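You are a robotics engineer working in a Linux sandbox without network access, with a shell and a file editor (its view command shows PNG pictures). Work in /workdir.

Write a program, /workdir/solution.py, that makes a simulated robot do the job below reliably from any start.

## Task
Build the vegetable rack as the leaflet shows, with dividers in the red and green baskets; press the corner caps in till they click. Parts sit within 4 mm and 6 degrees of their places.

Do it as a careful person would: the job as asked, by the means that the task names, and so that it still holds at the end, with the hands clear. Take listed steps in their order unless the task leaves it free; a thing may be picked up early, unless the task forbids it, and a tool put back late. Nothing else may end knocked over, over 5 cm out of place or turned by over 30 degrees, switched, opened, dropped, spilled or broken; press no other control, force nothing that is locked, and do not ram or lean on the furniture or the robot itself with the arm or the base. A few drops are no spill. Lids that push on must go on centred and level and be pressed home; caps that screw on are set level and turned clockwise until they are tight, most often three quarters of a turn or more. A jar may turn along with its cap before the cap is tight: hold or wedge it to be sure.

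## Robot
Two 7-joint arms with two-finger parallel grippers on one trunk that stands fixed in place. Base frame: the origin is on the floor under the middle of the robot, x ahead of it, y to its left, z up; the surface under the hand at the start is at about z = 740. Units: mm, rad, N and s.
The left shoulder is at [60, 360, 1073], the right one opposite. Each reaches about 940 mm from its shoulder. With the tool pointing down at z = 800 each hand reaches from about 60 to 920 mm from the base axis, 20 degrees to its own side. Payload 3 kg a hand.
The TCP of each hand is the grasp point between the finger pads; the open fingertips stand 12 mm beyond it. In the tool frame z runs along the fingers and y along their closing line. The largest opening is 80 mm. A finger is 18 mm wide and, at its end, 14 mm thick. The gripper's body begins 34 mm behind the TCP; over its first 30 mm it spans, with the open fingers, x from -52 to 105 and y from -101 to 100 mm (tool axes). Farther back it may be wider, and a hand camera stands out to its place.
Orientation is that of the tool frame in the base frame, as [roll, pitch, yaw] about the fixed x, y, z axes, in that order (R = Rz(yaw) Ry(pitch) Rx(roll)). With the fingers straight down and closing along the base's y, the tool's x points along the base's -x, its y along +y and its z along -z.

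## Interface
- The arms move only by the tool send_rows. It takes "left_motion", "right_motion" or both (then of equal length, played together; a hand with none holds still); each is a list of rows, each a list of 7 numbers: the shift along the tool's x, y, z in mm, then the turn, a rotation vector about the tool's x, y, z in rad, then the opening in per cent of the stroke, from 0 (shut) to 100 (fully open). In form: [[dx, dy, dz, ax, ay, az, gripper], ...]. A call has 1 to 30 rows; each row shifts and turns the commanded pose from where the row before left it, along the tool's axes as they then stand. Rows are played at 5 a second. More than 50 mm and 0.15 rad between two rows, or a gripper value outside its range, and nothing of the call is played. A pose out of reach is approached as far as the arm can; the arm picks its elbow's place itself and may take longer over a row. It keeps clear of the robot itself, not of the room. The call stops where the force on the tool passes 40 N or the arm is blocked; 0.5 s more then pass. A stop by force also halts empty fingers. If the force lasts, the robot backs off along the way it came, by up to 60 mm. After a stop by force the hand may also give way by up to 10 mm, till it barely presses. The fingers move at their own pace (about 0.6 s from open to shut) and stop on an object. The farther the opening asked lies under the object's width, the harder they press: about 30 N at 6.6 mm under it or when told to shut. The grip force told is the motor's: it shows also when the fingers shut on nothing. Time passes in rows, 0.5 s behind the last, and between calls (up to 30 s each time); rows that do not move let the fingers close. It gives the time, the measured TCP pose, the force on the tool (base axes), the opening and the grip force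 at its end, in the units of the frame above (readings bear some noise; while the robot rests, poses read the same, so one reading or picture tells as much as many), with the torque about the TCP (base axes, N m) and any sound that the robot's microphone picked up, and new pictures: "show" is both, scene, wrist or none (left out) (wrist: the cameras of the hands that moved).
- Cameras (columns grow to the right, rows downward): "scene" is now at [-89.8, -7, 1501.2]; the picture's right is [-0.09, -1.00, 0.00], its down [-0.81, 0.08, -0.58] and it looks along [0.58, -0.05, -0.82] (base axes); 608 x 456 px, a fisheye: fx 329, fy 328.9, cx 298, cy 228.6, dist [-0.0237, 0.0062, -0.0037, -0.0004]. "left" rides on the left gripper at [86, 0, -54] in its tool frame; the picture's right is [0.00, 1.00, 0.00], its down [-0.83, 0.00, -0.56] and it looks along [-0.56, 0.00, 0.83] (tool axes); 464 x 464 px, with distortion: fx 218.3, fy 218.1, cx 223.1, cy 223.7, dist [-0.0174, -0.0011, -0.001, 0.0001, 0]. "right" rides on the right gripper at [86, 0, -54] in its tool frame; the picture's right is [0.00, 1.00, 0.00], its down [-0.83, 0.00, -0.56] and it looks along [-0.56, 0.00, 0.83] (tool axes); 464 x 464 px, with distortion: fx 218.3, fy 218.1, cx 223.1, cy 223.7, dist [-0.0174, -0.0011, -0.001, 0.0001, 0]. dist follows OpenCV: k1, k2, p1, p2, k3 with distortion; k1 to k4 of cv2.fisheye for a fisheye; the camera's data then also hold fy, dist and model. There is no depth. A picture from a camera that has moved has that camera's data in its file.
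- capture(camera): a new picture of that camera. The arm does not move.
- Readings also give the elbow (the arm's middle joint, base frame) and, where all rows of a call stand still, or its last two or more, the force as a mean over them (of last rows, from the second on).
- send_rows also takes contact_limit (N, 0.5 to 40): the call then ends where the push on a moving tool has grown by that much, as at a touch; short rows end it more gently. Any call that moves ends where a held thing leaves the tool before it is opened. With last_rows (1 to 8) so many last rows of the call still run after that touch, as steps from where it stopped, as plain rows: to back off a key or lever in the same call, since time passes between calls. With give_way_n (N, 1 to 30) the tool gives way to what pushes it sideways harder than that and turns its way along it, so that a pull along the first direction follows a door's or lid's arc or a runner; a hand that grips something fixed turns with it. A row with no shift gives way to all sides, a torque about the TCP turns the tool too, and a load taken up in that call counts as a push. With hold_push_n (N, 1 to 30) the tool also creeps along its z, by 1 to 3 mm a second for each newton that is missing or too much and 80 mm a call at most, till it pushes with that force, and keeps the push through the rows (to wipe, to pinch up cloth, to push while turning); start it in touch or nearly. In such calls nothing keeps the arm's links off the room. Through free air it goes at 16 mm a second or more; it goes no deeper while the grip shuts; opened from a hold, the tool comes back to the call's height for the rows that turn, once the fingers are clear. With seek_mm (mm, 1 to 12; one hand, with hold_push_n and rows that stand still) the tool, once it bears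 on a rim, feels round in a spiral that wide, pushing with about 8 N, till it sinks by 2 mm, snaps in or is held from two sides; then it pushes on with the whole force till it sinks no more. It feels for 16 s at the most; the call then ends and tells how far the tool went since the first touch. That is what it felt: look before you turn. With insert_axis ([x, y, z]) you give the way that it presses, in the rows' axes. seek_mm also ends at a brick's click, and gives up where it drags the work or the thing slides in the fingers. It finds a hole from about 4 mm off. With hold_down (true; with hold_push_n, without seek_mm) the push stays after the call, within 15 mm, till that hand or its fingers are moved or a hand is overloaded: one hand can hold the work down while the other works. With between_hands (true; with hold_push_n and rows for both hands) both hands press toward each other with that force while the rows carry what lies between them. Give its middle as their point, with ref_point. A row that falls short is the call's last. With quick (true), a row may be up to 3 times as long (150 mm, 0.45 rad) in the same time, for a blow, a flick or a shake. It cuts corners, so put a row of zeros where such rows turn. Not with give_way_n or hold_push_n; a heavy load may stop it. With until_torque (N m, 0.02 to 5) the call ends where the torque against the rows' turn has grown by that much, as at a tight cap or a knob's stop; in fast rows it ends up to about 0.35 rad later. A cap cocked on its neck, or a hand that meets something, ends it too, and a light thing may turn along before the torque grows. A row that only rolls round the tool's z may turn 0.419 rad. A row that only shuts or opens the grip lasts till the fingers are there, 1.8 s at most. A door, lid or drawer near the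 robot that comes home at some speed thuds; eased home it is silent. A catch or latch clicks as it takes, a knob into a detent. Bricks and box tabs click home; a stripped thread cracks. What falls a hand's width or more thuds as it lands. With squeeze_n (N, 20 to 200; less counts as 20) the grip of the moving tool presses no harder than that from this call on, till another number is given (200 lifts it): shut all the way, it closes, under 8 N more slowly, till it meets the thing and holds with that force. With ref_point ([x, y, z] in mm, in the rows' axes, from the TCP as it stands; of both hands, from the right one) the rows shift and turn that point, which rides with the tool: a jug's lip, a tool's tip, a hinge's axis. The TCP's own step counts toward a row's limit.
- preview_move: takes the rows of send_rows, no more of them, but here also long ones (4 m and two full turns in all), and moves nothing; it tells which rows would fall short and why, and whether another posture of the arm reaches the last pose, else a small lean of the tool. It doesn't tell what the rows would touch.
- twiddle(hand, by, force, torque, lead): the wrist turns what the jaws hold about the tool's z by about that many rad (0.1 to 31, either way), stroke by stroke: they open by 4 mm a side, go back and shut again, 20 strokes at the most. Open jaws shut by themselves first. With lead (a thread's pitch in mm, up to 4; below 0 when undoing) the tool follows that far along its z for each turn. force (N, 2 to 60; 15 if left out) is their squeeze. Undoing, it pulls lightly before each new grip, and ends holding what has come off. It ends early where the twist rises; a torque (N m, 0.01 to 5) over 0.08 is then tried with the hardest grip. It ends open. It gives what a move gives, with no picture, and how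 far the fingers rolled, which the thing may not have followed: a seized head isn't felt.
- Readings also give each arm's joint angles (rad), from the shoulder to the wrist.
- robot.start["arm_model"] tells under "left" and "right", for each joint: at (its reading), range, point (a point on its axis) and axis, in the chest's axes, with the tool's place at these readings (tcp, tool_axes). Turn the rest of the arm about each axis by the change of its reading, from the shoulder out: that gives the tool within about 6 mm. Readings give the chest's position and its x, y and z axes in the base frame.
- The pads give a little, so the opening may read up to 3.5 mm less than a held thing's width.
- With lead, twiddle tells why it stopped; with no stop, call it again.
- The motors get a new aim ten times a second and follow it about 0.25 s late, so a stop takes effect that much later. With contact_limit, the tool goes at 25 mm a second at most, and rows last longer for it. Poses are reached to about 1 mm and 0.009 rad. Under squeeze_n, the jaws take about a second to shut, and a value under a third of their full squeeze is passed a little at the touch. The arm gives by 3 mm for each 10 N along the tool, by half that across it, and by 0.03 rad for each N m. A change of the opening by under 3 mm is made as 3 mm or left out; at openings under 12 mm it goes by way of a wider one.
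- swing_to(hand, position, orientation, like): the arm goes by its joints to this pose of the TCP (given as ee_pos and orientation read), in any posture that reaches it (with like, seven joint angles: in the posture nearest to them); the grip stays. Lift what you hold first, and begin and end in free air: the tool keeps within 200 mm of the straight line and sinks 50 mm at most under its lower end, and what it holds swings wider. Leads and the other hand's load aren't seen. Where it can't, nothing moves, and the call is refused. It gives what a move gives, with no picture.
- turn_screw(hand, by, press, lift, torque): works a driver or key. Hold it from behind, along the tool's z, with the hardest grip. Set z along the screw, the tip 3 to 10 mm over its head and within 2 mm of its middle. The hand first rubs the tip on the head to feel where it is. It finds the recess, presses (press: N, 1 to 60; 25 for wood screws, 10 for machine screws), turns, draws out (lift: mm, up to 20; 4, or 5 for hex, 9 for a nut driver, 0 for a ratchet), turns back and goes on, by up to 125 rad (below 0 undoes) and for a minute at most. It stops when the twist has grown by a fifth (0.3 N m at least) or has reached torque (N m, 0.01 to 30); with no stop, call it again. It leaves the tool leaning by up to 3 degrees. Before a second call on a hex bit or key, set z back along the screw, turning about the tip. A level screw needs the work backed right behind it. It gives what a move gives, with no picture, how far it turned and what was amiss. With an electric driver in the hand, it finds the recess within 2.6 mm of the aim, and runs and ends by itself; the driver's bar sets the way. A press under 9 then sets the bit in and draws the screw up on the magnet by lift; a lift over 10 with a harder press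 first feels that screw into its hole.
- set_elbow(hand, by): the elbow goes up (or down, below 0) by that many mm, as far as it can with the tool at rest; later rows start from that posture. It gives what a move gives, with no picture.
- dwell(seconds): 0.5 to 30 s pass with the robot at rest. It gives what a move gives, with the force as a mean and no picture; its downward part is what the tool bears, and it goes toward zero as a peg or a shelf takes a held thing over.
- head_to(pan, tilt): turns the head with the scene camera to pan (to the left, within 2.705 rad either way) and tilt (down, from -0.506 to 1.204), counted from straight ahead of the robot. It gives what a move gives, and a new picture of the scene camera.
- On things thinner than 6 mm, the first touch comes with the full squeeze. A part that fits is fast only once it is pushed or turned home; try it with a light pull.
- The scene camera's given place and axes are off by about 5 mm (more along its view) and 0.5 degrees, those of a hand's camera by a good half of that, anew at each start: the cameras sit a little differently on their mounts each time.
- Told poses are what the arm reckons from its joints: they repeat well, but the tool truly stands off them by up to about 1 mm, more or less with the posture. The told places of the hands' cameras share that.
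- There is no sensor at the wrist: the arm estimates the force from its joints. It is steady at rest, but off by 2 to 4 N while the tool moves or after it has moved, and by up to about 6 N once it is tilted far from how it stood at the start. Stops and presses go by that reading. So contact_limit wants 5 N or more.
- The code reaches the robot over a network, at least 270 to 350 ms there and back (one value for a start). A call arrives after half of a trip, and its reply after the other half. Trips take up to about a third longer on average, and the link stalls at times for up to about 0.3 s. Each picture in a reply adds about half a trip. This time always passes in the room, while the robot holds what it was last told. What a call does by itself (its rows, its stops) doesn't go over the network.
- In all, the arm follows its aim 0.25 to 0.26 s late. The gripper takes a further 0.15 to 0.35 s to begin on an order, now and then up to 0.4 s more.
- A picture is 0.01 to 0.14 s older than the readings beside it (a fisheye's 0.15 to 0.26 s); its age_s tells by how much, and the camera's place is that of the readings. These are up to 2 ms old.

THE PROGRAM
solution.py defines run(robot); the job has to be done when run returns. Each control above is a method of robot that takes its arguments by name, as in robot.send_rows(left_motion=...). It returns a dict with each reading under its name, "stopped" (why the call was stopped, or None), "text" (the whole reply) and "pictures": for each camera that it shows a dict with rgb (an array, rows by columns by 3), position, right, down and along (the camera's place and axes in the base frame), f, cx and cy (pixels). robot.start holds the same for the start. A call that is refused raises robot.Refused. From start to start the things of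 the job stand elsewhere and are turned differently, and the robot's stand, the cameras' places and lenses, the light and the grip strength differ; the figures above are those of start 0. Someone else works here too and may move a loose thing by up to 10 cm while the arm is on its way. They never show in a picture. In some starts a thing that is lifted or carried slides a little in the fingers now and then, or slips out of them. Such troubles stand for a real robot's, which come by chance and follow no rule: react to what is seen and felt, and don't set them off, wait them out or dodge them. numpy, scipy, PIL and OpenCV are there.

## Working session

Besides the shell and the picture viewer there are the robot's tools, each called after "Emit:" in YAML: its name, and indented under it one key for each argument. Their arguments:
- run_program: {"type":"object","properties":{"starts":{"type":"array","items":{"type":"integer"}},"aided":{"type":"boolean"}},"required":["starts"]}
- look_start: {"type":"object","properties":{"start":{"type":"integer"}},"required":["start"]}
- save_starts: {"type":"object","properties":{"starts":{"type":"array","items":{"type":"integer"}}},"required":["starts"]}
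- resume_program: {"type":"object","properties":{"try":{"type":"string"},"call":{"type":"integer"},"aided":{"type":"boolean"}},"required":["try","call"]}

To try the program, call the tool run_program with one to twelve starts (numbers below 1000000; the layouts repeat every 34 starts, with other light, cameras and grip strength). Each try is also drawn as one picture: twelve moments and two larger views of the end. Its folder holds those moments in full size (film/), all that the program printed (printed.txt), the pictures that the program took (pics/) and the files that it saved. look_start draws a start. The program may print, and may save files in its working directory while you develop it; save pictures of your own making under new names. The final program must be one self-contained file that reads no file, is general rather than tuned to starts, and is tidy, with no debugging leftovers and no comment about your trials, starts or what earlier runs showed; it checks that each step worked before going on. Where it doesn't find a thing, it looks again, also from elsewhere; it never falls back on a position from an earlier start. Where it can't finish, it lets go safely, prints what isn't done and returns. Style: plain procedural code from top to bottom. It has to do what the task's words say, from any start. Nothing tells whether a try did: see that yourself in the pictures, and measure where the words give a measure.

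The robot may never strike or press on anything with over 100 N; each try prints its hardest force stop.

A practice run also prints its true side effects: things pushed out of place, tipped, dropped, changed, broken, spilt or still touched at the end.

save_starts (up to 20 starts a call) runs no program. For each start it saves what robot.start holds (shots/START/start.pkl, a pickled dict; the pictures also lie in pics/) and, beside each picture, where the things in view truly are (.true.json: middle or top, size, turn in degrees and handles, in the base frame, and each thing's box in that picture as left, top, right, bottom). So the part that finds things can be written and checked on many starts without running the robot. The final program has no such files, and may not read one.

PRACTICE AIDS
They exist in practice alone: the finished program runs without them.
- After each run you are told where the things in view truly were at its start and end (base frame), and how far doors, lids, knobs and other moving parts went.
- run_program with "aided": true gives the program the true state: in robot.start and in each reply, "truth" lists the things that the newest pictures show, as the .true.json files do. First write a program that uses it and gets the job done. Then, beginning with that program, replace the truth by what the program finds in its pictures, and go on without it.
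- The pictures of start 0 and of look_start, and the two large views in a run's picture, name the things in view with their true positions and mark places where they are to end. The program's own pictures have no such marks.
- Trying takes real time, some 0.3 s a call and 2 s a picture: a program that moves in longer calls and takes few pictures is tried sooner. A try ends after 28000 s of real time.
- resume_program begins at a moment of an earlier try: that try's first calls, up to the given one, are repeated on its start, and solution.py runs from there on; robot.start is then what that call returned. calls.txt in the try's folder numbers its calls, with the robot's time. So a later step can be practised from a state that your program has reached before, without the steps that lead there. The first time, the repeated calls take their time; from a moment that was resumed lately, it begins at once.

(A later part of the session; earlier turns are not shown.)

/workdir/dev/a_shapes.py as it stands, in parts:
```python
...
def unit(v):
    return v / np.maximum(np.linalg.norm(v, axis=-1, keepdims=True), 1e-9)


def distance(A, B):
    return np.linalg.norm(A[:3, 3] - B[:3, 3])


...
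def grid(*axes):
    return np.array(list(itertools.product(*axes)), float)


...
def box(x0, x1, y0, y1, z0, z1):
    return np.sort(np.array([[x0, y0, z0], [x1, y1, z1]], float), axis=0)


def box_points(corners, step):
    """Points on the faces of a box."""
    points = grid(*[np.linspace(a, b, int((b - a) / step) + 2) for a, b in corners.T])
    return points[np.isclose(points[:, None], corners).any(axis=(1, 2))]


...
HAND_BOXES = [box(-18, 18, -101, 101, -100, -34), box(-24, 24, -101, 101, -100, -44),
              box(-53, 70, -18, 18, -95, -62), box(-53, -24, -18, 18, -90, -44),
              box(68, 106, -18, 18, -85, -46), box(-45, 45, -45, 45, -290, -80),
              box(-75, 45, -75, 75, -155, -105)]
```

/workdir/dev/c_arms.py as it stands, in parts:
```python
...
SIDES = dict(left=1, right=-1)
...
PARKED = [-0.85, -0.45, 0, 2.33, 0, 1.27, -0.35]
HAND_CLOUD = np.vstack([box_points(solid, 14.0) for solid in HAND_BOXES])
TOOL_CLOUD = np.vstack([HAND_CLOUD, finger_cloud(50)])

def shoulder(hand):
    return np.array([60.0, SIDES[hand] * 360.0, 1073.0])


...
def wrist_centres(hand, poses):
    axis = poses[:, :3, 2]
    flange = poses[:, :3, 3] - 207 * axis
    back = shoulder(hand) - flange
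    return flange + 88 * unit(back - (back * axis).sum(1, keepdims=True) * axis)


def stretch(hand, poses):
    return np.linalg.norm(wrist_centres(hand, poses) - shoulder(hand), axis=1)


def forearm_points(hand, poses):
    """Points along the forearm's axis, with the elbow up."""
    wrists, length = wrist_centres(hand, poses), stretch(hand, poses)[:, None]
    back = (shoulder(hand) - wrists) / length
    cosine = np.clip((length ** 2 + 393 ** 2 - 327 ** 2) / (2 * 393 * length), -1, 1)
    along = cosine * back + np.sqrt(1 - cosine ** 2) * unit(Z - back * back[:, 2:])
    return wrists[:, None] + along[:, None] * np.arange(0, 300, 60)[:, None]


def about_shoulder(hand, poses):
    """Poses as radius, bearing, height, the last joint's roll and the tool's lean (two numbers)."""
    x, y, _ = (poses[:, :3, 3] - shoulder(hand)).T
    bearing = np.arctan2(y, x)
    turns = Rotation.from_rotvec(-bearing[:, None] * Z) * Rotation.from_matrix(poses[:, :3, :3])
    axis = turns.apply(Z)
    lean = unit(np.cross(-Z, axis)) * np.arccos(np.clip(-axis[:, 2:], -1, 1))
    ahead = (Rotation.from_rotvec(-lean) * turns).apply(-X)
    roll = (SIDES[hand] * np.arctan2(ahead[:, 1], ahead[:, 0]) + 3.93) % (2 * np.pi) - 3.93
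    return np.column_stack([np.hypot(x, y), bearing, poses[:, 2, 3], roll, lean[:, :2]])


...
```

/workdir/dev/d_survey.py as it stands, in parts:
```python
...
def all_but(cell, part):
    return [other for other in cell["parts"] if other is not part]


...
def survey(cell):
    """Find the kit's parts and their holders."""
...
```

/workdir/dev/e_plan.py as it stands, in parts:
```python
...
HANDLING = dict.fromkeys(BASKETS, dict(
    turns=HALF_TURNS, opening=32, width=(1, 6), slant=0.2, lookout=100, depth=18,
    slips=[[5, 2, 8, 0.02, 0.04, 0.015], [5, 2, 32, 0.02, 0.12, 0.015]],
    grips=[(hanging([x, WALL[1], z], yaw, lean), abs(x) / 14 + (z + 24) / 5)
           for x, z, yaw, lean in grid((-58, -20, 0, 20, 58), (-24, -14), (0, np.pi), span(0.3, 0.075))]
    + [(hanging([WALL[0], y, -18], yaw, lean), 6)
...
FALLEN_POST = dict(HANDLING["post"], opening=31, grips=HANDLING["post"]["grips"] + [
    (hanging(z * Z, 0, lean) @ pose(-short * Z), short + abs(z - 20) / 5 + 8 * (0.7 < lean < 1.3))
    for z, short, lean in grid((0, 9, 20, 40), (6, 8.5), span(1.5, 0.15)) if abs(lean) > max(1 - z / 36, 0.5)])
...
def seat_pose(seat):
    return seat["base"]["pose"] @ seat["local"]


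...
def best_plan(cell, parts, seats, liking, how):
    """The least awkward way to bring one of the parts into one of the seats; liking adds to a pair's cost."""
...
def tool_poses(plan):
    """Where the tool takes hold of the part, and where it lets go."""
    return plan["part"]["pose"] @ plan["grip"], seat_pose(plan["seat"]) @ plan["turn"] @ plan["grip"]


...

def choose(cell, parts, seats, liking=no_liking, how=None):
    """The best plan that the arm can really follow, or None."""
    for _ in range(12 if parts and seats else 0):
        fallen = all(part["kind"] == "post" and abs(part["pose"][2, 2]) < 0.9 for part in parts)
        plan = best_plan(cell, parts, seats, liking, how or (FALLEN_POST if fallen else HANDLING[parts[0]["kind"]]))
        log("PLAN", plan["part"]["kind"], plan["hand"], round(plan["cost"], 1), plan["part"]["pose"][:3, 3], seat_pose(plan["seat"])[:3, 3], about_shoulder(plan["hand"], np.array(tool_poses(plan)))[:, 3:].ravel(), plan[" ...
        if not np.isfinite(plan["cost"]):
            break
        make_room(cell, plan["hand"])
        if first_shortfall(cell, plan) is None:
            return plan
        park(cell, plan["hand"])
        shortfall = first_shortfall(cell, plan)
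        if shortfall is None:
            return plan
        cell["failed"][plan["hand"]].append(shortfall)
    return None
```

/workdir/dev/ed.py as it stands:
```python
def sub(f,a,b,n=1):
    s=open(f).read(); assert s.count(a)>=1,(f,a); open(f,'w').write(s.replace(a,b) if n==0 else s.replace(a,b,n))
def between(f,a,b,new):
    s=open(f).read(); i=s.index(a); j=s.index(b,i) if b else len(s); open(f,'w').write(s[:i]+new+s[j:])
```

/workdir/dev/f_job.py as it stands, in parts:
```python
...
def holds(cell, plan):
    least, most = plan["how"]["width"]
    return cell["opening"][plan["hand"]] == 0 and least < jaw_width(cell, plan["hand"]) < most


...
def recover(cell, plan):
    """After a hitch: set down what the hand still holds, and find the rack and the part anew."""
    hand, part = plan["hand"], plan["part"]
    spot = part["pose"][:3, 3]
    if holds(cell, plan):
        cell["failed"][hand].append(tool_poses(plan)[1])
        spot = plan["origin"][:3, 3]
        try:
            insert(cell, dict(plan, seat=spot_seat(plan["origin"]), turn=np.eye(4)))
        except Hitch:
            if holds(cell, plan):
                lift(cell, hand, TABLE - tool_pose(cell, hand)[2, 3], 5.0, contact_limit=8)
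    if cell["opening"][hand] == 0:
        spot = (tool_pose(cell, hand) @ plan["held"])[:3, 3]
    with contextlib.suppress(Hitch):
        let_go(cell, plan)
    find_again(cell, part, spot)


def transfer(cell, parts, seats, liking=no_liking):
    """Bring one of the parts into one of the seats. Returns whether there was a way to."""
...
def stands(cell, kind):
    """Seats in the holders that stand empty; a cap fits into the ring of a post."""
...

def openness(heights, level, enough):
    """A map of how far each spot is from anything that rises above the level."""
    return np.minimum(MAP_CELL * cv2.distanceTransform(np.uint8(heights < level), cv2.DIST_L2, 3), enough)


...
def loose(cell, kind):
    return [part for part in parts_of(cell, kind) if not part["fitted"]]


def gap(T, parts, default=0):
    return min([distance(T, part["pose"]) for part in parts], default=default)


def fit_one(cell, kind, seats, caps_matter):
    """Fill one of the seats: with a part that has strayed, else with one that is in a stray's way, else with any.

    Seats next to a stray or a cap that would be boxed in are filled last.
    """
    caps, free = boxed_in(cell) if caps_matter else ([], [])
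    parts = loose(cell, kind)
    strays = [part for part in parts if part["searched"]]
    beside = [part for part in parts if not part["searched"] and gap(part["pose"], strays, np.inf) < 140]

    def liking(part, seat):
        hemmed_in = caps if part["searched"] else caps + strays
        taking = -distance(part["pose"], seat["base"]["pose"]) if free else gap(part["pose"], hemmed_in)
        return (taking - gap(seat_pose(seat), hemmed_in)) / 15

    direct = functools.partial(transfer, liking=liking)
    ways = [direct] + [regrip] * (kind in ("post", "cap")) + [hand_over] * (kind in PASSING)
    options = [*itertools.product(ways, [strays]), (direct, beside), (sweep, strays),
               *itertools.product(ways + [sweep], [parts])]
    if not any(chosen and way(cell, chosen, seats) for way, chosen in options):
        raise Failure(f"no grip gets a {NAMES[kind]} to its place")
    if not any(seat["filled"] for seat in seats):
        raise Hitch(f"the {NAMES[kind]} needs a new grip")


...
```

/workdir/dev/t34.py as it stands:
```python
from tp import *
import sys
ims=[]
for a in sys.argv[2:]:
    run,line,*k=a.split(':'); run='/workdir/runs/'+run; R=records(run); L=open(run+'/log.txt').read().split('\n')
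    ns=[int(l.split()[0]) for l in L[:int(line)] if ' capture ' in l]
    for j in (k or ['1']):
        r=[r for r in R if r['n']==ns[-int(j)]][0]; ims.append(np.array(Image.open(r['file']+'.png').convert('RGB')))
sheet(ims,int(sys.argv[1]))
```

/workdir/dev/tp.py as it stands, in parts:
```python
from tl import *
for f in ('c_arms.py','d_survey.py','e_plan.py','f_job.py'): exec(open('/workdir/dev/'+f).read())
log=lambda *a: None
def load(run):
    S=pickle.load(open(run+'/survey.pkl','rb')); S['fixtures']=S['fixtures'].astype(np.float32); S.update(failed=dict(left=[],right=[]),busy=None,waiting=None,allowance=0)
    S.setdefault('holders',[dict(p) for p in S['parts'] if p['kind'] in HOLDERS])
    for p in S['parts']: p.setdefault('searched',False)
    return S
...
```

```bash
cd /workdir/runs; for r in 017_start92 017_start96 017_start97 018_start113 019_start116 019_start168 020_start136 021_start140 024_start146 025_start159; do echo == $r; grep -B12 -A30 "wasn't seen where" $r/log.txt | grep "^PLAN\|^PRE\|^HITCH\|NOTE found\|^RACK" | head -6 | cut -c1-130; done; grep -h "leant" 014_start50/log.txt 024_start152/log.txt | cut -c1-260
```

```text
== 017_start92
RACK red 0.96 [ 0.12 -0.06 -0.01] 0.0 
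PLAN yellow left 1.4 [620.37 345.1  802.29] [620.41  70.02 920.  ] [-1.54  0.   -0.   -1.04  0.    0.  ] [  0.   66.2 -24. ]
PRE yellow 0.54 [ 0.05  0.23 -0.44] | err [ 0.41  0.35 -0.15] tilt 0/0
HITCH the yellow basket wasn't seen where it had been
== 017_start96
PRE divider 0.97 [-0.49  0.42  0.04] | err [-0.55 -0.21 -0.11] tilt 0/0
RACK green 0.4 [-0.32 -0.81  0.17] -0.002 | err [-24.07  -0.96  -4.83] tilt 0/3
HITCH the rack wasn't seen where it had been
== 017_start97
NOTE found divider 0.97 [ 450.67 -105.65  779.7 ] 1.0 | err [-0.33 -0.65 -0.3 ] tilt 0/0
PLAN divider right 2.6 [ 450.67 -105.65  779.7 ] [ 619.72 -116.91  792.  ] [0.58 0.   0.   0.41 0.   0.  ] [0. 0. 7.]
PRE divider 0.96 [ 0.67  0.17 -0.18] | err [ 0.35 -0.48 -0.48] tilt 0/0
RACK red 0.16 [0.32 0.88 0.04] 0.002 
HITCH the rack wasn't seen where it had been
NOTE found divider 0.98 [ 450.78 -105.58  779.68] 1.0 | err [-0.22 -0.58 -0.32] tilt 0/0
== 018_start113
PLAN yellow left 4.1 [570.26 294.61 801.74] [570.67  18.8  920.  ] [-1.43 -0.   -0.   -0.92  0.    0.  ] [  0.   66.2 -24. ]
PRE yellow 0.24 [ 1.52 -2.2   0.36] | err [ 25.81 -47.71   0.1 ] tilt 0/0
HITCH the yellow basket wasn't seen where it had been
NOTE found yellow 0.86 [546.55 340.12 802.  ] 1.0 | err [ 0.56  0.07 -0.  ] tilt 0/0
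PLAN yellow left 3.6 [546.55 340.12 802.  ] [569.94  20.03 920.  ] [-1.54 -0.   -0.   -1.04  0.   -0.  ] [ -0.  -66.2 -24. ]
PRE yellow 0.87 [ 0.09  0.43 -0.07] | err [ 0.65  0.5  -0.08] tilt 0/0
== 019_start116
PLAN cap right 7.1 [339.99 275.75 764.12] [ 629.66  -81.51 1030.  ] [-0.41 -0.    0.   -0.33 -0.    0.  ] [-0. -0. 14.]
PRE cap 0.03 [1.13 0.11 0.02] | err [-24.88 -14.14   0.64] tilt 0/0
HITCH the cap wasn't seen where it had been
NOTE found cap 0.82 [366.49 289.87 764.26] 1.0 | err [ 0.49 -0.13  0.76] tilt 0/0
PLAN cap left 5.9 [366.49 289.87 764.26] [ 630.53  123.22 1030.  ] [-0.04  0.01  0.15 -0.39  0.06  0.14] [ 0.29 -0.08 15.21]
PRE cap 0.85 [ 0.09  0.11 -0.06] | err [ 0.58 -0.02  0.69] tilt 0/0
== 019_start168
PLAN post left inf [ 401.33 -116.62  763.33] [627.88 -34.39 840.  ] [ 1.18 -0.62  0.25 -1.75 -0.89  0.16] [ 0.  0. 19.]
PLAN post left inf [ 401.33 -116.62  763.33] [433.91 -80.82 800.07] [ 1.18 -0.62  0.25 -2.27 -0.69  0.58] [ 0.  0. 19.]
PLAN post left -0.7 [364.02 -81.13 800.08] [511.95 171.65 840.  ] [-0.34  0.   -0.   -0.39 -0.    0.  ] [ 0.  0. 19.]
PRE post 0.27 [-9.37  0.83  0.02] | err [-5.35 -3.3   0.1 ] tilt 0/9
HITCH the post wasn't seen where it had been
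NOTE found post 0.76 [358.8  -78.54 800.5 ] -0.99 | err [-1.2  -1.54  0.5 ] tilt 9/9
== 020_start136
PLAN cap left 6.1 [382.08 305.38 764.11] [ 460.17   23.59 1030.  ] [-0.36  0.05  0.14 -1.12  0.13  0.07] [ 0.26 -0.15 15.21]
PRE cap -0.01 [ 0. -0.  0.] | err [28.08 91.38  0.61] tilt 0/180
HITCH the cap wasn't seen where it had been
NOTE found cap 0.77 [353.36 213.87 767.07] -1.0 | err [-0.64 -0.13  0.57] tilt 0/180
PLAN cap left inf [353.36 213.87 767.07] [ 579.94 -180.19 1030.  ] [ 0.46 -0.73  1.47 -3.89  1.02  1.1 ] [-1.99  0.   11.83]
PLAN cap left inf [353.36 213.87 767.07] [ 314.36 -293.68  767.5 ] [ 0.46 -0.73  1.47  1.2   1.4  -0.54] [-1.99  0.   11.83]
== 021_start140
PRE post 0.79 [ 0.19 -0.02 -0.  ] | err [ 0.13 -0.02  0.14] tilt 0/0
RACK red 0.47 [ 0.39 -0.51  0.04] 0.003 
HITCH the rack wasn't seen where it had been
== 024_start146
PLAN cap right 3.6 [ 392.12 -263.88  764.12] [ 463.32  -33.63 1030.  ] [-0.5  -0.   -0.   -1.42  0.    0.  ] [-0. -0. 14.]
PRE cap 0.02 [-0.17 -0.1  -0.01] | err [ -70.05 -436.98 -266.39] tilt 0/0
HITCH the cap wasn't seen where it had been
NOTE found cap 0.83 [ 391.52 -318.2   763.81] 1.0 | err [ -70.48 -491.2  -266.69] tilt 0/0
PLAN cap right 3.4 [ 391.52 -318.2   763.81] [ 462.91  -33.47 1030.  ] [-0.66  0.    0.   -1.42  0.    0.  ] [-0. -0. 14.]
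PRE cap 0.77 [-0.17  0.32 -0.03] | err [ -70.65 -490.87 -266.71] tilt 0/0
== 025_start159
PLAN cap left 3.4 [468.91 309.4  763.98] [ 510.72   72.95 1030.  ] [-0.14  0.   -0.   -1.53 -0.    0.  ] [-0.  0. 14.]
PRE cap -0.0 [ 0.01  0.01 -0.  ] | err [-19.08  96.42   0.48] tilt 0/0
HITCH the cap wasn't seen where it had been
NOTE found cap 0.79 [488.41 213.05 763.85] 1.0 | err [0.41 0.05 0.35] tilt 0/0
PLAN cap left 2.5 [488.41 213.05 763.85] [ 511.96   73.17 1030.  ] [-0.45  0.   -0.   -1.53 -0.    0.  ] [-0.  0. 14.]
PRE cap 0.85 [0.07 0.15 0.04] | err [0.48 0.2  0.38] tilt 0/0
276 r 19  t 616.9 [463.6, -81.4, 1085.5] [3.142, 0.293, -2.347] F [0.9, 0.3, -0.3] w 23.5 q [-0.03 -0.38  0.6   2.45  0.41  0.76 -0.49] the right forearm leant on something, up to 5 N
266 r 28  t 671.1 [546.6, -148.9, 814.7] [3.14, 0.304, -1.567] F [-0.8, -0.7, -0.4] w 36.9 q [ 0.05  0.42  0.33  2.33  0.46  0.35 -1.66] the right forearm leant on something, up to 8 N
268 r 7 9 t 674.0 [548.7, -149.8, 779.7] [-3.142, 0.295, -1.569] F [-0.1, 1.0, 0.4] w 36.9 q [ 0.06  0.52  0.33  2.3   0.45  0.28 -1.67] the right forearm leant on something, up to 9 N
269 r 1  t 675.4 [548.5, -150.0, 779.5] [-3.142, 0.295, -1.58] F [0.7, 1.3, 0.6] w 23.7 q [ 0.06  0.52  0.33  2.3   0.45  0.27 -1.66] the right forearm leant on something, up to 4 N
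270 r 16  t 680.2 [576.9, -83.8, 1104.7] [-3.14, 0.3, -2.091] F [-0.3, 0.1, -0.7] w 23.7 q [ 0.06 -0.04  0.39  2.09  0.24  0.84 -0.74] the right forearm leant on something, up to 4 N
```

```bash
cd /workdir/dev; sed -n 201,208p ../runs/028_start214/log.txt | cut -c1-200;  sed -n 228,235p ../runs/028_start214/log.txt | cut -c1-200; sed -n 255,263p ../runs/028_start214/log.txt | cut -c1-200; sed -n 422,429p ../runs/028_start214/log.txt | cut -c1-200; python3 t34.py 3 028_start214:231 028_start214:253:1:2 028_start214:258 028_start214:287 028_start214:425
```

```text
PLAN post right 5.8 [314.14 -80.26 800.1 ] [577.19 -33.8  840.  ] [-0.48 -0.    0.   -0.48  0.    0.  ] [ 0.  0. 19.]
143 r 7  t 363.6 [313.8, -79.8, 874.7] [3.14, 0.005, -1.84] F [0.7, 0.0, 0.6] w 44.2 q [ 0.59 -0.09  0.26  2.8   0.07  0.43 -0.52]
144 capture right taken
PRE post 0.82 [0.04 0.04 0.02] | err [-0.82 -0.23  0.12] tilt 0/0
145 r 12 9 t 367.5 [314.6, -80.0, 819.6] [-3.142, -0.005, -1.833] F [0.0, 1.2, 0.5] w 44.2 q [ 0.58  0.11  0.23  2.78 -0.11  0.26 -0.4 ]
146 r 1  t 369.5 [314.5, -80.0, 819.7] [3.142, -0.003, -1.824] F [0.2, 1.4, 0.7] w 21.1 q [ 0.58  0.11  0.23  2.78 -0.11  0.26 -0.41]
147 r 13  t 371.2 [326.0, -75.7, 922.0] [3.138, -0.007, -1.839] F [0.2, 0.7, -0.4] w 0.0 q [ 0.57 -0.21  0.26  2.74  0.09  0.61 -0.55] stopped in row 4 (right hand): the held thing left the tool; the 
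HITCH the right arm stopped: stopped in row 4 (right hand): the held thing left the tool; the commanded pose is now the measured one
PLAN post right 8.3 [295.09 -73.92 802.61] [577.79 -33.43 840.  ] [-1.77 -0.2  -0.1  -0.22  0.07 -0.29] [  0.   0. -19.]
166 r 13  t 422.8 [286.0, -70.8, 874.3] [-3.086, -0.209, -0.473] F [-1.0, -0.1, 0.5] w 30.7 q [ 0.6  -0.13  0.32  2.87 -0.47  0.34 -1.32]
167 capture right taken
PRE post 0.81 [-0.29  0.36 -0.05] | err [-1.21 -0.55  0.57] tilt 30/29
168 r 12 9 t 426.7 [285.2, -70.0, 819.1] [-3.085, -0.21, -0.45] F [0.0, 0.3, -0.4] w 30.7 q [ 0.53  0.1   0.29  2.78 -1.    0.25 -0.92]
169 r 1  t 428.2 [285.2, -70.2, 819.1] [-3.086, -0.209, -0.442] F [0.2, 0.3, -0.3] w 21.1 q [ 0.53  0.1   0.29  2.79 -1.    0.25 -0.92]
170 r 19  t 429.8 [299.4, -64.2, 916.9] [-3.06, -0.197, -0.555] F [-1.5, 0.1, -0.8] w 0.0 q [ 0.63 -0.25  0.31  2.84 -0.26  0.46 -1.44] stopped in row 4 (right hand): the held thing left the tool; the
HITCH the right arm stopped: stopped in row 4 (right hand): the held thing left the tool; the commanded pose is now the measured one
PLAN post right 28.9 [287.22 -97.26 762.83] [577.77 -33.5  840.  ] [-1.42 -0.51  0.08 -2.06  0.93  0.5 ] [-5.2   0.   42.99]
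189 r 7  t 479.2 [256.0, -67.6, 822.8] [-3.135, -0.524, -0.752] F [-0.8, 0.2, -0.2] w 31.2 q [ 0.52  0.14  0.59  2.69 -0.95  0.74 -0.44]
190 capture right taken
PRE post 0.91 [0.6  0.23 0.02] | err [-1.18 -0.03 -0.15] tilt 90/90
191 r 11 9 t 482.9 [255.7, -68.1, 779.7] [-3.136, -0.513, -0.751] F [-0.4, -0.5, 1.1] w 31.2 q [ 0.55  0.31  0.52  2.64 -1.14  0.73 -0.28] stopped in row 11 (right hand): the force on the tool changed
192 r 1  t 483.9 [255.5, -67.8, 784.6] [-3.141, -0.515, -0.751] F [0.4, -0.7, -1.0] w 31.2 q [ 0.54  0.29  0.53  2.65 -1.11  0.73 -0.3 ]
193 r 4 11 t 485.6 [255.8, -67.4, 778.9] [-3.133, -0.518, -0.751] F [0.1, -0.1, 1.0] w 31.2 q [ 0.55  0.31  0.52  2.64 -1.15  0.74 -0.27] stopped in row 4 (right hand): the force on the tool changed b
NOTE missed 10.87063777103678 31.2
HITCH the post wasn't gripped
PLAN post right 54.7 [287.71 -97.39 762.85] [577.87 -33.43 840.  ] [ 1.66 -0.22  0.02  1.34  1.31  0.32] [-8.29  0.   21.86]
326 r 22  t 837.8 [270.9, -82.9, 826.2] [-3.14, 0.22, 2.396] F [0.1, -0.3, 0.8] w 31.2 q [-0.62 -0.33  1.79  2.85  0.37  0.32  1.55]
327 capture right taken
PRE post 0.87 [-0.51  0.21 -0.04] | err [-1.8  -0.19 -0.2 ] tilt 90/90
328 r 12 9 t 841.9 [271.6, -80.6, 776.5] [3.133, 0.215, 2.396] F [1.3, 0.4, 1.1] w 31.2 q [-1.16 -0.4   2.37  2.79  0.54  0.15  1.45] stopped in row 12 (right hand): the force on the tool changed by a
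329 r 1  t 843.0 [271.2, -82.1, 780.8] [3.14, 0.22, 2.398] F [0.9, 0.6, -0.4] w 31.2 q [-1.1  -0.4   2.31  2.8   0.52  0.18  1.46]
330 r 2 11 t 844.5 [272.0, -81.4, 776.3] [3.129, 0.22, 2.387] F [0.9, 0.5, 2.0] w 31.2 q [-1.15 -0.41  2.36  2.8   0.55  0.15  1.46] stopped in row 2 (right hand): the force on the tool changed by as 
NOTE missed 5.35578259963802 31.2
```

View /workdir/v/a.png

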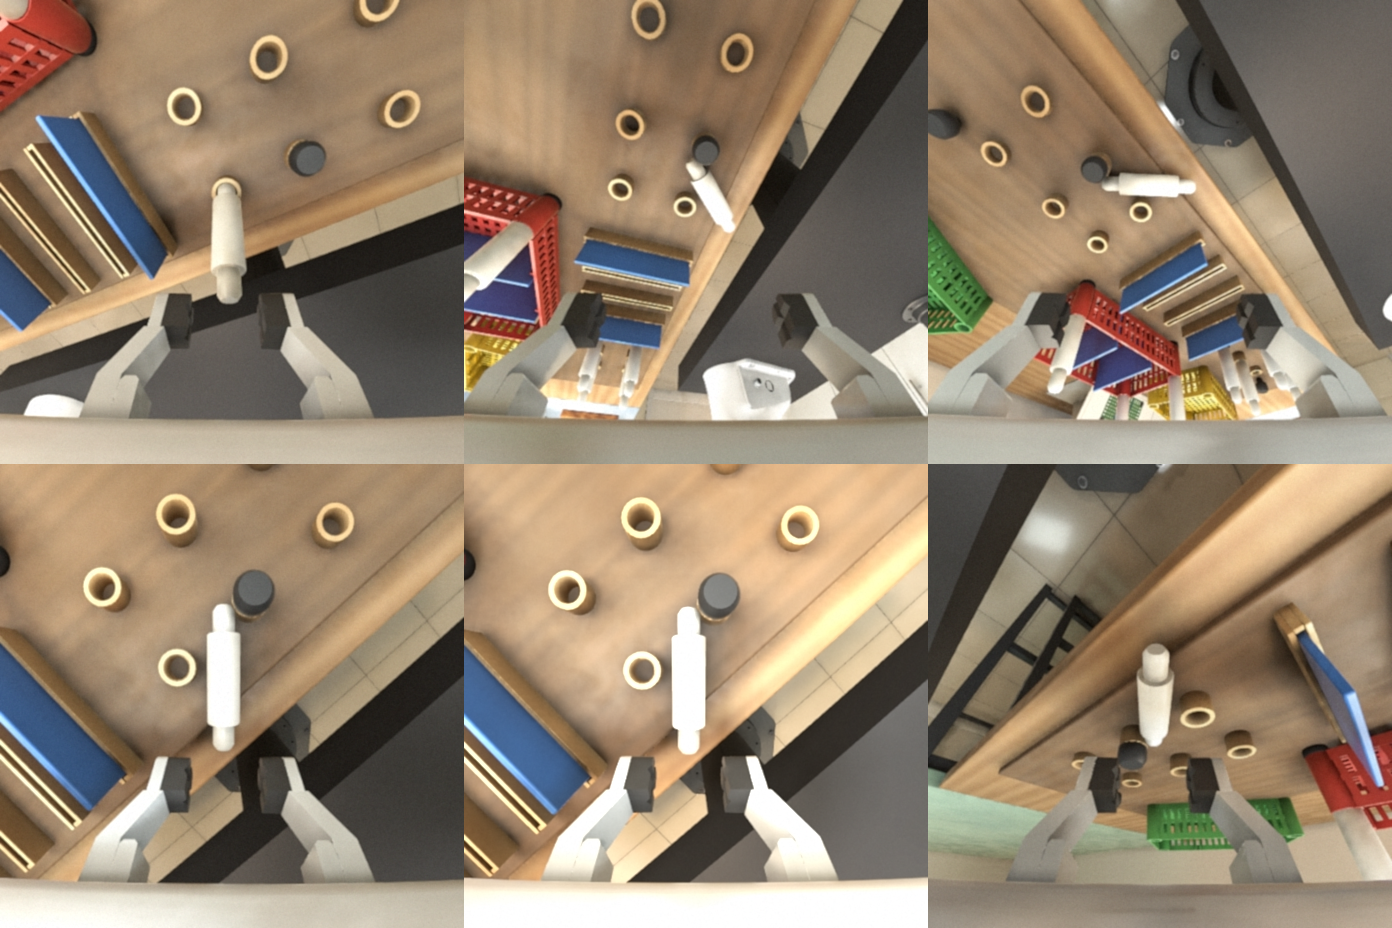

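```bash
cd /workdir/dev; cat > t57.py <<'E'
import pickle,numpy as np
np.set_printoptions(precision=1,suppress=True,linewidth=200)
exec(open('a_shapes.py').read()); exec(open('b_vision.py').read()); exec(open('c_arms.py').read())
D=pickle.load(open('fkdata.pkl','rb'))
def across(v, axis): return v - (v * axis).sum(1, keepdims=True) * axis
def model(hand, poses, swivel, blend, n):
    axis = poses[:, :3, 2]; flange = poses[:, :3, 3] - 207 * axis
    wrists = wrist_centres(hand, poses)
    for _ in range(n):
        back = shoulder(hand) - wrists; length = np.linalg.norm(back, axis=1, keepdims=True); back = back / length
        angle = np.arccos(np.clip((length ** 2 + 393 ** 2 - 327 ** 2) / (2 * 393 * length), -1, 1)) + 0.21
        up = unit(across(Z, back)); up = np.cos(swivel) * up + np.sin(swivel) * SIDES[hand] * np.cross(back, up)
        along = np.cos(angle) * back + np.sin(angle) * up
        radial = unit(across(along + blend * back, axis))
        wrists = (wrists + flange + 88 * radial) / 2 if _ < n - 1 else flange + 88 * radial
    return wrists, along, SIDES[hand] * np.cross(axis, radial)
for h in D:
    T=np.array([d[0] for d in D[h]]); P=np.array([d[2] for d in D[h]]); A=np.array([d[3] for d in D[h]]); Q=np.array([d[1] for d in D[h]])
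    W=P[:,5]; B=W-SIDES[h]*85*A[:,5]; low=T[:,2,3]<860
    back=unit(shoulder(h)-W); up=unit(Z-back*back[:,2:]); E=P[:,3]-W
    sw=np.arctan2((E*np.cross(back,up)).sum(1),(E*up).sum(1))*SIDES[h]
    for s,blend,n in ((sw[:,None],0,4),(sw[:,None],0.15,4),(0.1,0,1),(0.1,0.15,1),(0.1,0.3,1),(0.1,0,4),(0.1,0.15,4),(0.1,0.3,4),(0,0.15,1),(0,0.3,1)):
        w,al,side=model(h,T,s,blend,n)
        sg=np.sign(np.median(((B-W)*side).sum(1)))
        print(h,np.size(s),np.mean(s).round(2),blend,n,sg,'wrist',np.percentile(np.linalg.norm(w-W,axis=1)[low],[50,90,99]),'bulge',np.percentile(np.linalg.norm(w+sg*85*side-B,axis=1)[low],[50,90,99]), 'dz',np.percentile((w+sg*85*side-B)[low,2],[1,50,99]))
E
python3 t57.py
```

```text
left 2847 0.07 0 4 -1.0 wrist [2.1 3.6 4.9] bulge [2.1 3.7 5. ] dz [-3.3  0.1  3. ]
left 2847 0.07 0.15 4 -1.0 wrist [ 6.  12.8 23.5] bulge [ 7.8 17.7 32.1] dz [-14.7  -0.1   3.4]
left 1 0.1 0 1 -1.0 wrist [ 15.6  56.  106.9] bulge [ 21.9  77.2 147.7] dz [-4.2  0.2 34.2]
left 1 0.1 0.15 1 -1.0 wrist [15.2 45.8 94.8] bulge [ 21.4  64.1 131.2] dz [-4.5  0.2 25.4]
left 1 0.1 0.3 1 -1.0 wrist [16.8 43.  89.4] bulge [ 23.4  59.8 123.6] dz [-5.7  0.1 21. ]
left 1 0.1 0 4 -1.0 wrist [14.7 47.7 99.6] bulge [ 20.9  67.1 137.4] dz [-4.4  0.2 19.8]
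left 1 0.1 0.15 4 -1.0 wrist [16.4 42.2 91.3] bulge [ 22.8  59.5 126.4] dz [-15.6   0.   17.5]
left 1 0.1 0.3 4 -1.0 wrist [18.7 45.  87. ] bulge [ 26.1  62.3 119.5] dz [-29.   -0.   17.6]
left 1 0.0 0.15 1 -1.0 wrist [24.6 45.8 80.5] bulge [ 33.7  64.2 111. ] dz [-5.8  0.1 33.2]
left 1 0.0 0.3 1 -1.0 wrist [24.4 43.9 77.5] bulge [ 33.6  61.4 107.1] dz [-6.6  0.  23.4]
right 2698 0.1 0 4 -1.0 wrist [2.1 3.7 5.1] bulge [2.1 3.7 5. ] dz [-2.9  0.   3.3]
right 2698 0.1 0.15 4 -1.0 wrist [ 6.2 12.4 20.7] bulge [ 8.3 16.8 28.1] dz [-6.6 -0.1  3.4]
right 1 0.1 0 1 -1.0 wrist [ 13.8  54.2 121.2] bulge [ 18.6  74.7 169.1] dz [-3.3  0.2 24.8]
right 1 0.1 0.15 1 -1.0 wrist [13.9 42.8 93. ] bulge [ 19.2  59.  128.7] dz [-4.2  0.  19.7]
right 1 0.1 0.3 1 -1.0 wrist [15.4 43.1 82.3] bulge [ 21.5  60.  114.3] dz [-9.  -0.  16.5]
right 1 0.1 0 4 -1.0 wrist [13.  44.  95.9] bulge [ 18.3  60.6 133.7] dz [-4.2  0.  20.1]
right 1 0.1 0.15 4 -1.0 wrist [15.  43.1 83. ] bulge [ 21.2  60.2 116.7] dz [-10.8  -0.   16.3]
right 1 0.1 0.3 4 -1.0 wrist [17.6 43.4 76.1] bulge [ 24.3  60.  107.1] dz [-16.8  -0.1  14.3]
right 1 0.0 0.15 1 -1.0 wrist [24.2 46.1 76.3] bulge [ 33.3  63.8 105.6] dz [-7.2 -0.  18.6]
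right 1 0.0 0.3 1 -1.0 wrist [24.7 45.1 71.8] bulge [ 33.9  63.4 100.4] dz [-12.3  -0.   13.1]
```

```bash
cd /workdir/dev; cp -r /workdir/dev /tmp/dev_bak_028 2>/dev/null; python3 - <<'E'
from ed import *
sub('a_shapes.py','''def box_points(corners, step):
    """Points on the faces of a box."""
    points = grid(*[np.linspace(a, b, int((b - a) / step) + 2) for a, b in corners.T])
    return points[np.isclose(points[:, None], corners).any(axis=(1, 2))]
''','''def box_points(corners, step, faces=1):
    """Points on the faces of a box; with faces=2, on its edges."""
    points = grid(*[np.linspace(a, b, int((b - a) / step) + 2) for a, b in corners.T])
    return points[np.isclose(points[:, None], corners).sum(axis=(1, 2)) >= faces]
''')
sub('a_shapes.py','''def distance(A, B):''','''def across(v, axis):
    """The direction of v's part at right angles to the axis."""
    return unit(v - (v * axis).sum(-1, keepdims=True) * axis)


def distance(A, B):''')
sub('c_arms.py','''HAND_CLOUD = np.vstack([box_points(solid, 14.0) for solid in HAND_BOXES])''','''HAND_CLOUD = np.vstack([box_points(solid, 14.0) for solid in HAND_BOXES]
                       + [box_points(solid, 6.0, faces=2) for solid in HAND_BOXES[:5]])''')
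sub('c_arms.py','''    flange = poses[:, :3, 3] - 207 * axis
    back = shoulder(hand) - flange
    return flange + 88 * unit(back - (back * axis).sum(1, keepdims=True) * axis)
''','''    flange = poses[:, :3, 3] - 207 * axis
    return flange + 88 * across(shoulder(hand) - flange, axis)
''')
between('c_arms.py','def forearm_points','def about_shoulder','''def forearm_points(hand, poses):
    """Points in the forearm and in the housing on the wrist's inner side, for an elbow that is more or less up."""
    axis, length, points = poses[:, :3, 2], stretch(hand, poses)[:, None], []
    back = (shoulder(hand) - wrist_centres(hand, poses)) / length
    bend = np.arccos(np.clip((length ** 2 + 393 ** 2 - 327 ** 2) / (2 * 393 * length), -1, 1))
    for swivel in (-0.2, 0.1, 0.4):
        up = across(Z + swivel * SIDES[hand] * np.cross(back, Z), back)
        along = np.cos(bend) * back + np.sin(bend) * up
        out = across(along, axis)
        wrists = poses[:, :3, 3] - 207 * axis + 88 * out
        points += [wrists + gone * along for gone in range(0, 300, 60)]
        points.append(wrists + 75 * SIDES[hand] * np.cross(out, axis))
    return np.stack(points, axis=1)


''')
sub('e_plan.py','''def choose(cell, parts, seats, liking=no_liking, how=None):''','''def handling(parts):
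    fallen = all(part["kind"] == "post" and abs(part["pose"][2, 2]) < 0.9 for part in parts)
    return FALLEN_POST if fallen else HANDLING[parts[0]["kind"]]


def choose(cell, parts, seats, liking=no_liking, how=None):''')
sub('e_plan.py','''        fallen = all(part["kind"] == "post" and abs(part["pose"][2, 2]) < 0.9 for part in parts)
        plan = best_plan(cell, parts, seats, liking, how or (FALLEN_POST if fallen else HANDLING[parts[0]["kind"]]))
''','''        plan = best_plan(cell, parts, seats, liking, how or handling(parts))
''')
sub('f_job.py','''    spot = part["pose"][:3, 3]
    if holds(cell, plan):
        cell["failed"]''','''    spot = part["pose"][:3, 3]
    if "blocked" in (cell["reading"]["stopped"] or ""):
        cell["failed"][hand] += [tool_poses(plan)[holds(cell, plan)]] * 10
    if holds(cell, plan):
        cell["failed"]''')
sub('f_job.py','''def openness(heights''','''def clear_round(cell, parts, seats):
    """Move a standing part that keeps the hand from these parts to an empty holder farther off."""
    goals = seats + stands(cell, parts[0]["kind"])
    for other in loose(cell, "divider") + loose(cell, "post") + loose(cell, "cap"):
        apart, without = gap(other["pose"], parts), dict(cell, parts=all_but(cell, other))
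        if 0 < apart < 170 and np.isfinite(best_plan(without, parts, goals, no_liking, handling(parts))["cost"]):
            stops = [stop for stop in stands(cell, other["kind"]) if gap(seat_pose(stop), parts) > apart + 30]
            if transfer(cell, [other], stops, lambda _, stop: -gap(seat_pose(stop), parts) / 15):
                return True
    return False


def openness(heights''')
sub('f_job.py','''(direct, beside), (sweep, strays),''','''(direct, beside), (clear_round, strays), (sweep, strays),''')
E
./b.sh; cat t17.py; cat t52.py | head -30; cat tp.py
```

```text
built
from tp import *
import sys,tp
def transfer(cell,parts,seats,liking=no_liking):
    if not(parts and seats): return False
    k=parts[0]['kind']; how=HANDLING[k]; p=best_plan(cell,parts,seats,liking,how); h=p['hand']; cell['busy']=h
    if not np.isfinite(p['cost']): print(' INF',k,end=''); return False
    A,B=tool_poses(p); a=about_shoulder(h,np.array([A,B]))
    st=stretch(h,np.array(carrying_way(cell,p,A,B))).max()
    c=p['cost']-liking(p['part'],p['seat'])
    print(f" {k[0]}{h[0]}{c:.0f}"+(f"z{abs(p['grip'][2,3]):.0f}" if k!='cap' and abs(p['grip'][2,3])!=dict(post=19,divider=7).get(k,24) else '')+(f"/{np.hypot(*a[0,4:]):.2f}" if np.hypot(*a[0,4:])>.2 else '')+(f"!{st:.0f}" if st>700 else ''),end='')
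    p['part']['pose']=seat_pose(p['seat'])@p['turn'];p['part']['fitted']=p['seat']['filled']=p['seat']['base']['kind'] is not None
    return True
tp.transfer=transfer
for run in sys.argv[1:]:
    cell=load(run); print(run[-8:],end='')
    for kind,carrier in STEPS: print(' |',end=''); do_step(cell,kind,carrier)
    print()
from tp import *
import tp,sys
def built(run,upto=6):
    cell=load(run)
    for kind,carrier in STEPS[:upto]:
        ps=loose(cell,kind)
        for p,s in zip(ps,seats_on(parts_of(cell,carrier)[0],kind)): p['pose']=seat_pose(s); p['fitted']=True
    return cell
if __name__=='__main__':
    cell=built('../runs/024_start151'); caps=parts_of(cell,'cap')
    for p,s in zip(caps[:3],seats_on(parts_of(cell,'green')[0],'cap')): p['pose']=seat_pose(s); p['fitted']=True
    cap=caps[3]; cap['pose']=pose([577.4,-199.8,764.3],np.pi/2*Y); cap['searched']=True
    maps=clearances(relief(cell)); way=-Y
    rear=pose([577.4,-185,752],-np.pi/2*Z)
    for hand in SIDES:
        c=grip_costs(cell,hand,SWEEPING,'cap',rear,maps,0)[0]; o=np.argsort(c)[:4]; print(hand,c[o],[(rear@SWEEPING['grips'][i][0])[:3,2] for i in o])
        why(cell,hand,'cap',rear,0,3,SWEEPING)
from tl import *
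for f in ('c_arms.py','d_survey.py','e_plan.py','f_job.py'): exec(open('/workdir/dev/'+f).read())
log=lambda *a: None
def load(run):
    S=pickle.load(open(run+'/survey.pkl','rb')); S['fixtures']=S['fixtures'].astype(np.float32); S.update(failed=dict(left=[],right=[]),busy=None,waiting=None,allowance=0)
    S.setdefault('holders',[dict(p) for p in S['parts'] if p['kind'] in HOLDERS])
    for p in S['parts']: p.setdefault('searched',False)
    return S
def why(cell,hand,kind,T,headroom,n=6,how=None):
    how=how or HANDLING[kind]; maps=clearances(relief(cell))
    poses=np.array([T@t@g for t in how['turns'] for g,_ in how['grips']])
    _,b,_,roll,*lean=about_shoulder(hand,poses).T; tilt=np.hypot(*lean)
    st=np.maximum(*[abs(stretch(hand,shifted(poses,r*Z))-468) for r in(0,headroom)])
    ok=(tilt<1.6)&(abs(roll+.8)<2.7)&(abs(poses[:,2,1])<how['slant'])
    f=carried(poses,finger_cloud(how['opening']))
    V=np.column_stack([st-244,underside(kind,T)+1-f[...,2].min(1),rise_needed(maps[0][0][0],f),rise_needed(maps[1][0][0],carried(poses,HAND_CLOUD)),rise_needed(maps[2][0][0],forearm_points(hand,poses))])
    order=np.argsort(np.maximum(V,0).sum(1)+1000*~ok+tilt)
    for i in order[:n]: print(hand,ok[i],'turn',i//len(how['grips']),'grip',i%len(how['grips']),'roll %.2f'%roll[i],'lean',np.array(lean)[:,i],'strain/floor/fing/hand/arm',V[i].round(1))
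def showmap(cell):
    h=relief(cell); im=cv2.applyColorMap(np.clip((h-740)/300*255,0,255).astype(np.uint8),cv2.COLORMAP_JET)[::-1,::-1,::-1]
    return np.ascontiguousarray(im)
def events(run,tag,kind):
    """(log line, record) of each tagged look"""
    R={r['n']:r for r in records(run)}; n=None; out=[]
    for l in open(run+'/log.txt'):
        w=l.split()
        if w and w[0].isdigit() and w[1]=='capture': n=int(w[0])
        if w[:2]==[tag,kind]: out.append((l.strip(),R[n]))
    return out
```

```bash
cd /workdir/dev; nproc; python3 - <<'E' > /tmp/runs_by_layout.txt
import glob,re
d={}
for f in sorted(glob.glob('/workdir/runs/*/survey.pkl')):
    r=f.rsplit('/',1)[0]; n=int(r.split('/')[-1][:3])
    if n in (26,27) or n<14: continue
    d[int(r.split('start')[-1])%34]=r
print('\n'.join(d[k] for k in sorted(d)))
import sys; print(sorted(set(range(34))-set(d)),file=sys.stderr)
E
time (cat /tmp/runs_by_layout.txt | OMP_NUM_THREADS=1 xargs -P 4 -n 1 sh -c 'python3 t17.py $0 2>&1 | tail -1' | cut -c1-220)
```

```text
2
Still running in the background as job /tmp/bash_jobs.1000/cca33a8b5930 (pid 8802).[]
```

```bash
cat /tmp/bash_jobs.1000/cca33a8b5930/stdout /tmp/bash_jobs.1000/cca33a8b5930/stderr
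```

```text
2
KeyError: 'reading'
start136 | dr5 dr5 | pr4 pr5 pr5 pl6 | yl4 | pl6z19 pl6 pl7 pl7 | gr4 | dr4 dr5 | cl4 cl5 cr5 cr6/0.30
start205 | dl5 dl5 | pl4 pl5 pr5 pr5 | yl4 | pl5 pl5 pr6 pr6 | gr4 | dr4 dl5 | cl3 cl3 cl4 cr4
start138 | dr5 dr5 | pl5 cr11 pr4 pr5 pl5 | yl4 | pl5 pr6 pr6 pl6 | gr5 | dr5 dr6 | cr3 cl3 cl3 cr6
start208 | dl5 dl5 | pl4 pl5 pl5z19 pr6 | yl4 | pl6 pl6/0.30 pl7 pl8/0.30 | gr5 | dl4 dl6 | cl4 cr4 cr5 cl7/0.30
start141 | dl5 dl5 | pl4 pl5 pl5z19 pr6 | yl6 | pl6 pl6/0.30 pl7 pl8/0.30 | gr5 | dl5 dl6 | cl2 cr4 cr5 cl6
start211 | dr4 dr5 | pr4 pr5 pl5 pl5 | yl4 | pl5 pr5 pr5 pl6 | gr5 | dr3 dr6 | cr3 cr3 cl4 cl3
start142 | dr4 dr5 | pr4 pr5 pr5 pr6 | yl4 | pl5 pr5 pr5 pl6 | gr5 | dr4 dr5 | cr3 cr3 cl4 cl3
start144 | dr4 dr5 | pr4 pr5 pr5 pr6 | yr4 | pr5 pr5 pr6 pl6 | gr4 | dr4 dr6 | cl3 cl9/0.48 cl3 cr4
start145 | dr5 dr6 | pr4 pr5 pl5 pl5 | yl4 | pl5 pr6 pl7 pl7 | gr4 | dr4 dr6 | cr4 cr5 cl5 cl5
start214 | dl5 dl5 | pl6z19 pl7 cl8 pr5 pr6 | yl4 | pl5 pl5 pl8/0.30 pr8 | gr4 | dl5 dl6 | cl6/0.45 cl3 cr4 cr4
start147 | dl5 dl5 | pl6z19 pl5 cl12 pr5 pr5 | yl4 | pl5 pl5 pr6 pr7 | gr4 | dr5 dl6 | cl3 cr4 cl4 cl5
start148 | dr4 dr5 | pr6 pr6 pl6 pl5 | yl3 | pr5 pr5 pr6 pr7 | gr4 | dr4 dr6 | cr3 cr3 cl4 cl14/0.60
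start217 | dl4 dl5 | pl4 pl5 pl5z19 pr6 | yl4 | pl5 pl5 pl6z19 pr6 | gr4 | dr4 dl5 | cl3 cl4 cr4 cl5
start150 | dl5 dl5 | pl5 cl9 pl5 pr5 pr5 | yl4 | pl5 pl6 pr6 pr6 | gr4 | dl4 dl6 | cl3 cr3 cr5 cr6
start151 | dr4 dr5 | pr4 cl11 pl4 pl5 pr5 | yl4 | pl5 pr5 pr5 pl6 | gr5 | dr3 dr6 | cr2 cr3 cl3 cr9/0.30
start220 | dl5 dl6 | pl6/0.30 cr10/0.30 pr4 pr5 pl5 | yl4 | pl5 pl6 pr6 pr7 | gr4 | dr5 dl7 | cl27 cl3 cl5/0.30 cr6
start153 | dr5 dr6 | pl6 cl10 pr5 pr5 pl6 | yl4 | pl5 pl6 pr6 pr7/0.30 | gr4 | dr4 dr6 | cr3 cl3 cl5 cr6
start154 | dr5 dr6 | pr6/0.30 cl11/0.30 pl4 pl5 pr5 | yl5 | pl5 pr5 pr6 pl7 | gr5 | dr4 dr5 | cr5/0.30 cr5 cr5/0.30 cl6
start155 | dr5 dr5 | pr4 pr5 pl5 pl5 | yl3 | pl5 pr6 pr6 pl6 | gr4 | dr4 dr5 | cl3 cl4 cl4 cr5/0.30
start224 | dl5 dl5 | pl6 cl10 pl4 pr5 pr5 | yl4 | pl5 pl6 pr6 pr6 | gr4 | dr5 dl6 | cr11/0.48 cl4 cl5 cl6/0.30
start157 | dr4 dr5 | pr6 pl6 cl12 pr5 pr5 | yl5 | pl5 pl5 pr5 pr6 | gr4 | dr3 dr5 | cr3 cr3 cl4 cr6
start158 | dr5 dr5 | pr4 pr5 pr5 pl6 | yl4 | pl6z19 pl6 pl7 pl7 | gr5 | dr5 dr6 | cl4 cr5 cl6 cr8/0.45
start159 | dr5 dr5 | pr4 pr5 pl5 pl5 | yl3 | pl5 pr6 pr6 pl6 | gr4 | dr5 dr6 | cr3 cr3 cl3 cl4
start160 | dl4 dl5 | pl4 pl5 pl5z19 pr6 | yl4 | pl5 pl5 pl6z19 pr6 | gr4 | dr4 dl5 | cl3 cl3 cr4 cr3
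start229 | dr5 dr5 | pr4 pr5 pl5 pl5 | yl4 | pl5 pr6 pr6 pl6 | gr5 | dr4 dr5 | cr9/0.48 cr3 cr3 cl4
start162 | dr5 dr5 | pr4 pr5 pr5 pl6 | yl4 | pl6z19 pl6 pl7 pl7 | gr4 | dr4 dr6 | cr3 cr4 cr5 cl5
start129 | dl4 dl5 | pl4 pr5 pr5 pl5 | yl4 | pl5 pr5 pr6 pl6 | gr4 | dr5z8 dl9z9/0.23 | cl2 cl3 cr3 cr4
start130 | dr5 dr5 | pr4 pr5 pr5 pl6 | yl4 | pl6z19 pl6 pl7 pl7 | gr5 | dr4 dr6 | cr4 cr4 cr5 cl6
start131 | dr4 dr5 | pr6 pr6 pr6 cr8 pr5 | yr4 | pr4 pr5 pl6 pr7 | gr4 | dr3 dr5 | cr3 cr3 cr3 cl3
_start64 | dr5 dr5 | pr6 cr5 pr4 pl5 pr6 | yl4 | pl5 pl6 pr6 pr7 | gr4 | dr5 dr6 | cr2 cr3 cl4 cl5/0.30
start133 | dl5 dl5 | pl6 cl15/0.45 pl4 pl5 pl6 | yl4 | pr6 pr6 pr7 pr7 | gr4 | dl4 dl5 | cr4 cr4 cr5 cl6
start202 | dl4 dl5 | pl6z19 pl6z19 pr6 cr30 pr5 | yl4 | pl4 pl5 pl6 pl7 | gr5 | dl4 dl6 | cl3 cl3 cr3 cr3
start135 | dl5 dl5 | pl4 pl5 pl5z19 pr6 | yl5 | pl6 pl6/0.30 pl7 pl8/0.30 | gr5 | dl4 dl5 | cr4 cr5 cr5 cr6
[]

real	15m7.177s
user	28m7.550s
sys	1m16.101s
```

```bash
cd /workdir/dev; r=$(sed -n 4p /tmp/runs_by_layout.txt); echo $r; python3 t17.py $r 2>&1 | tail -22 | cut -c1-200; grep "^PLAN" $r/log.txt | cut -c1-150 | grep -n cap
```

```text
/workdir/runs/019_start139
start139 | dl7z8!703 dr10z9/0.22 | pr4 pl4 pl8/0.45 pr10/0.45 | yl5 | pl5 pr6 pl10/0.60 pr11/0.60 | INF greenTraceback (most recent call last):
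  File "/workdir/dev/t17.py", line 16, in <module>
    for kind,carrier in STEPS: print(' |',end=''); do_step(cell,kind,carrier)
                                                   ~~~~~~~^^^^^^^^^^^^^^^^^^^
  File "<string>", line 412, in do_step
  File "<string>", line 205, in persist
  File "<string>", line 403, in fit_one
  File "<string>", line 403, in <genexpr>
  File "<string>", line 317, in sweep
  File "<string>", line 174, in tool_pose
KeyError: 'reading'
16:PLAN cap right 5.1 [ 645.51 -273.75  764.03] [ 763.62  -83.6  1030.  ] [-0.38  0.06 -0.14  0.89 -0.12 -0.09] [-0.26 -0.15 15.21]
17:PLAN cap left 5.8 [739.22 398.31 763.49] [ 763.18  122.33 1030.  ] [-0.32 -0.05 -0.14  0.86  0.11 -0.1 ] [-0.29  0.08 15.21]
18:PLAN cap left 10.2 [640.26 375.21 763.97] [ 878.48  122.99 1029.99] [-0.29 -0.13 -0.43 -0.24 -0.11 -0.44] [-0.84  0.23 16.72]
19:PLAN cap right 14.1 [ 598.22 -364.18  763.98] [ 879.44  -83.72 1030.  ] [-0.27 -0.16  0.58 -2.82 -0.19 -0.57] [ 1.09  0.29 16.99]
```

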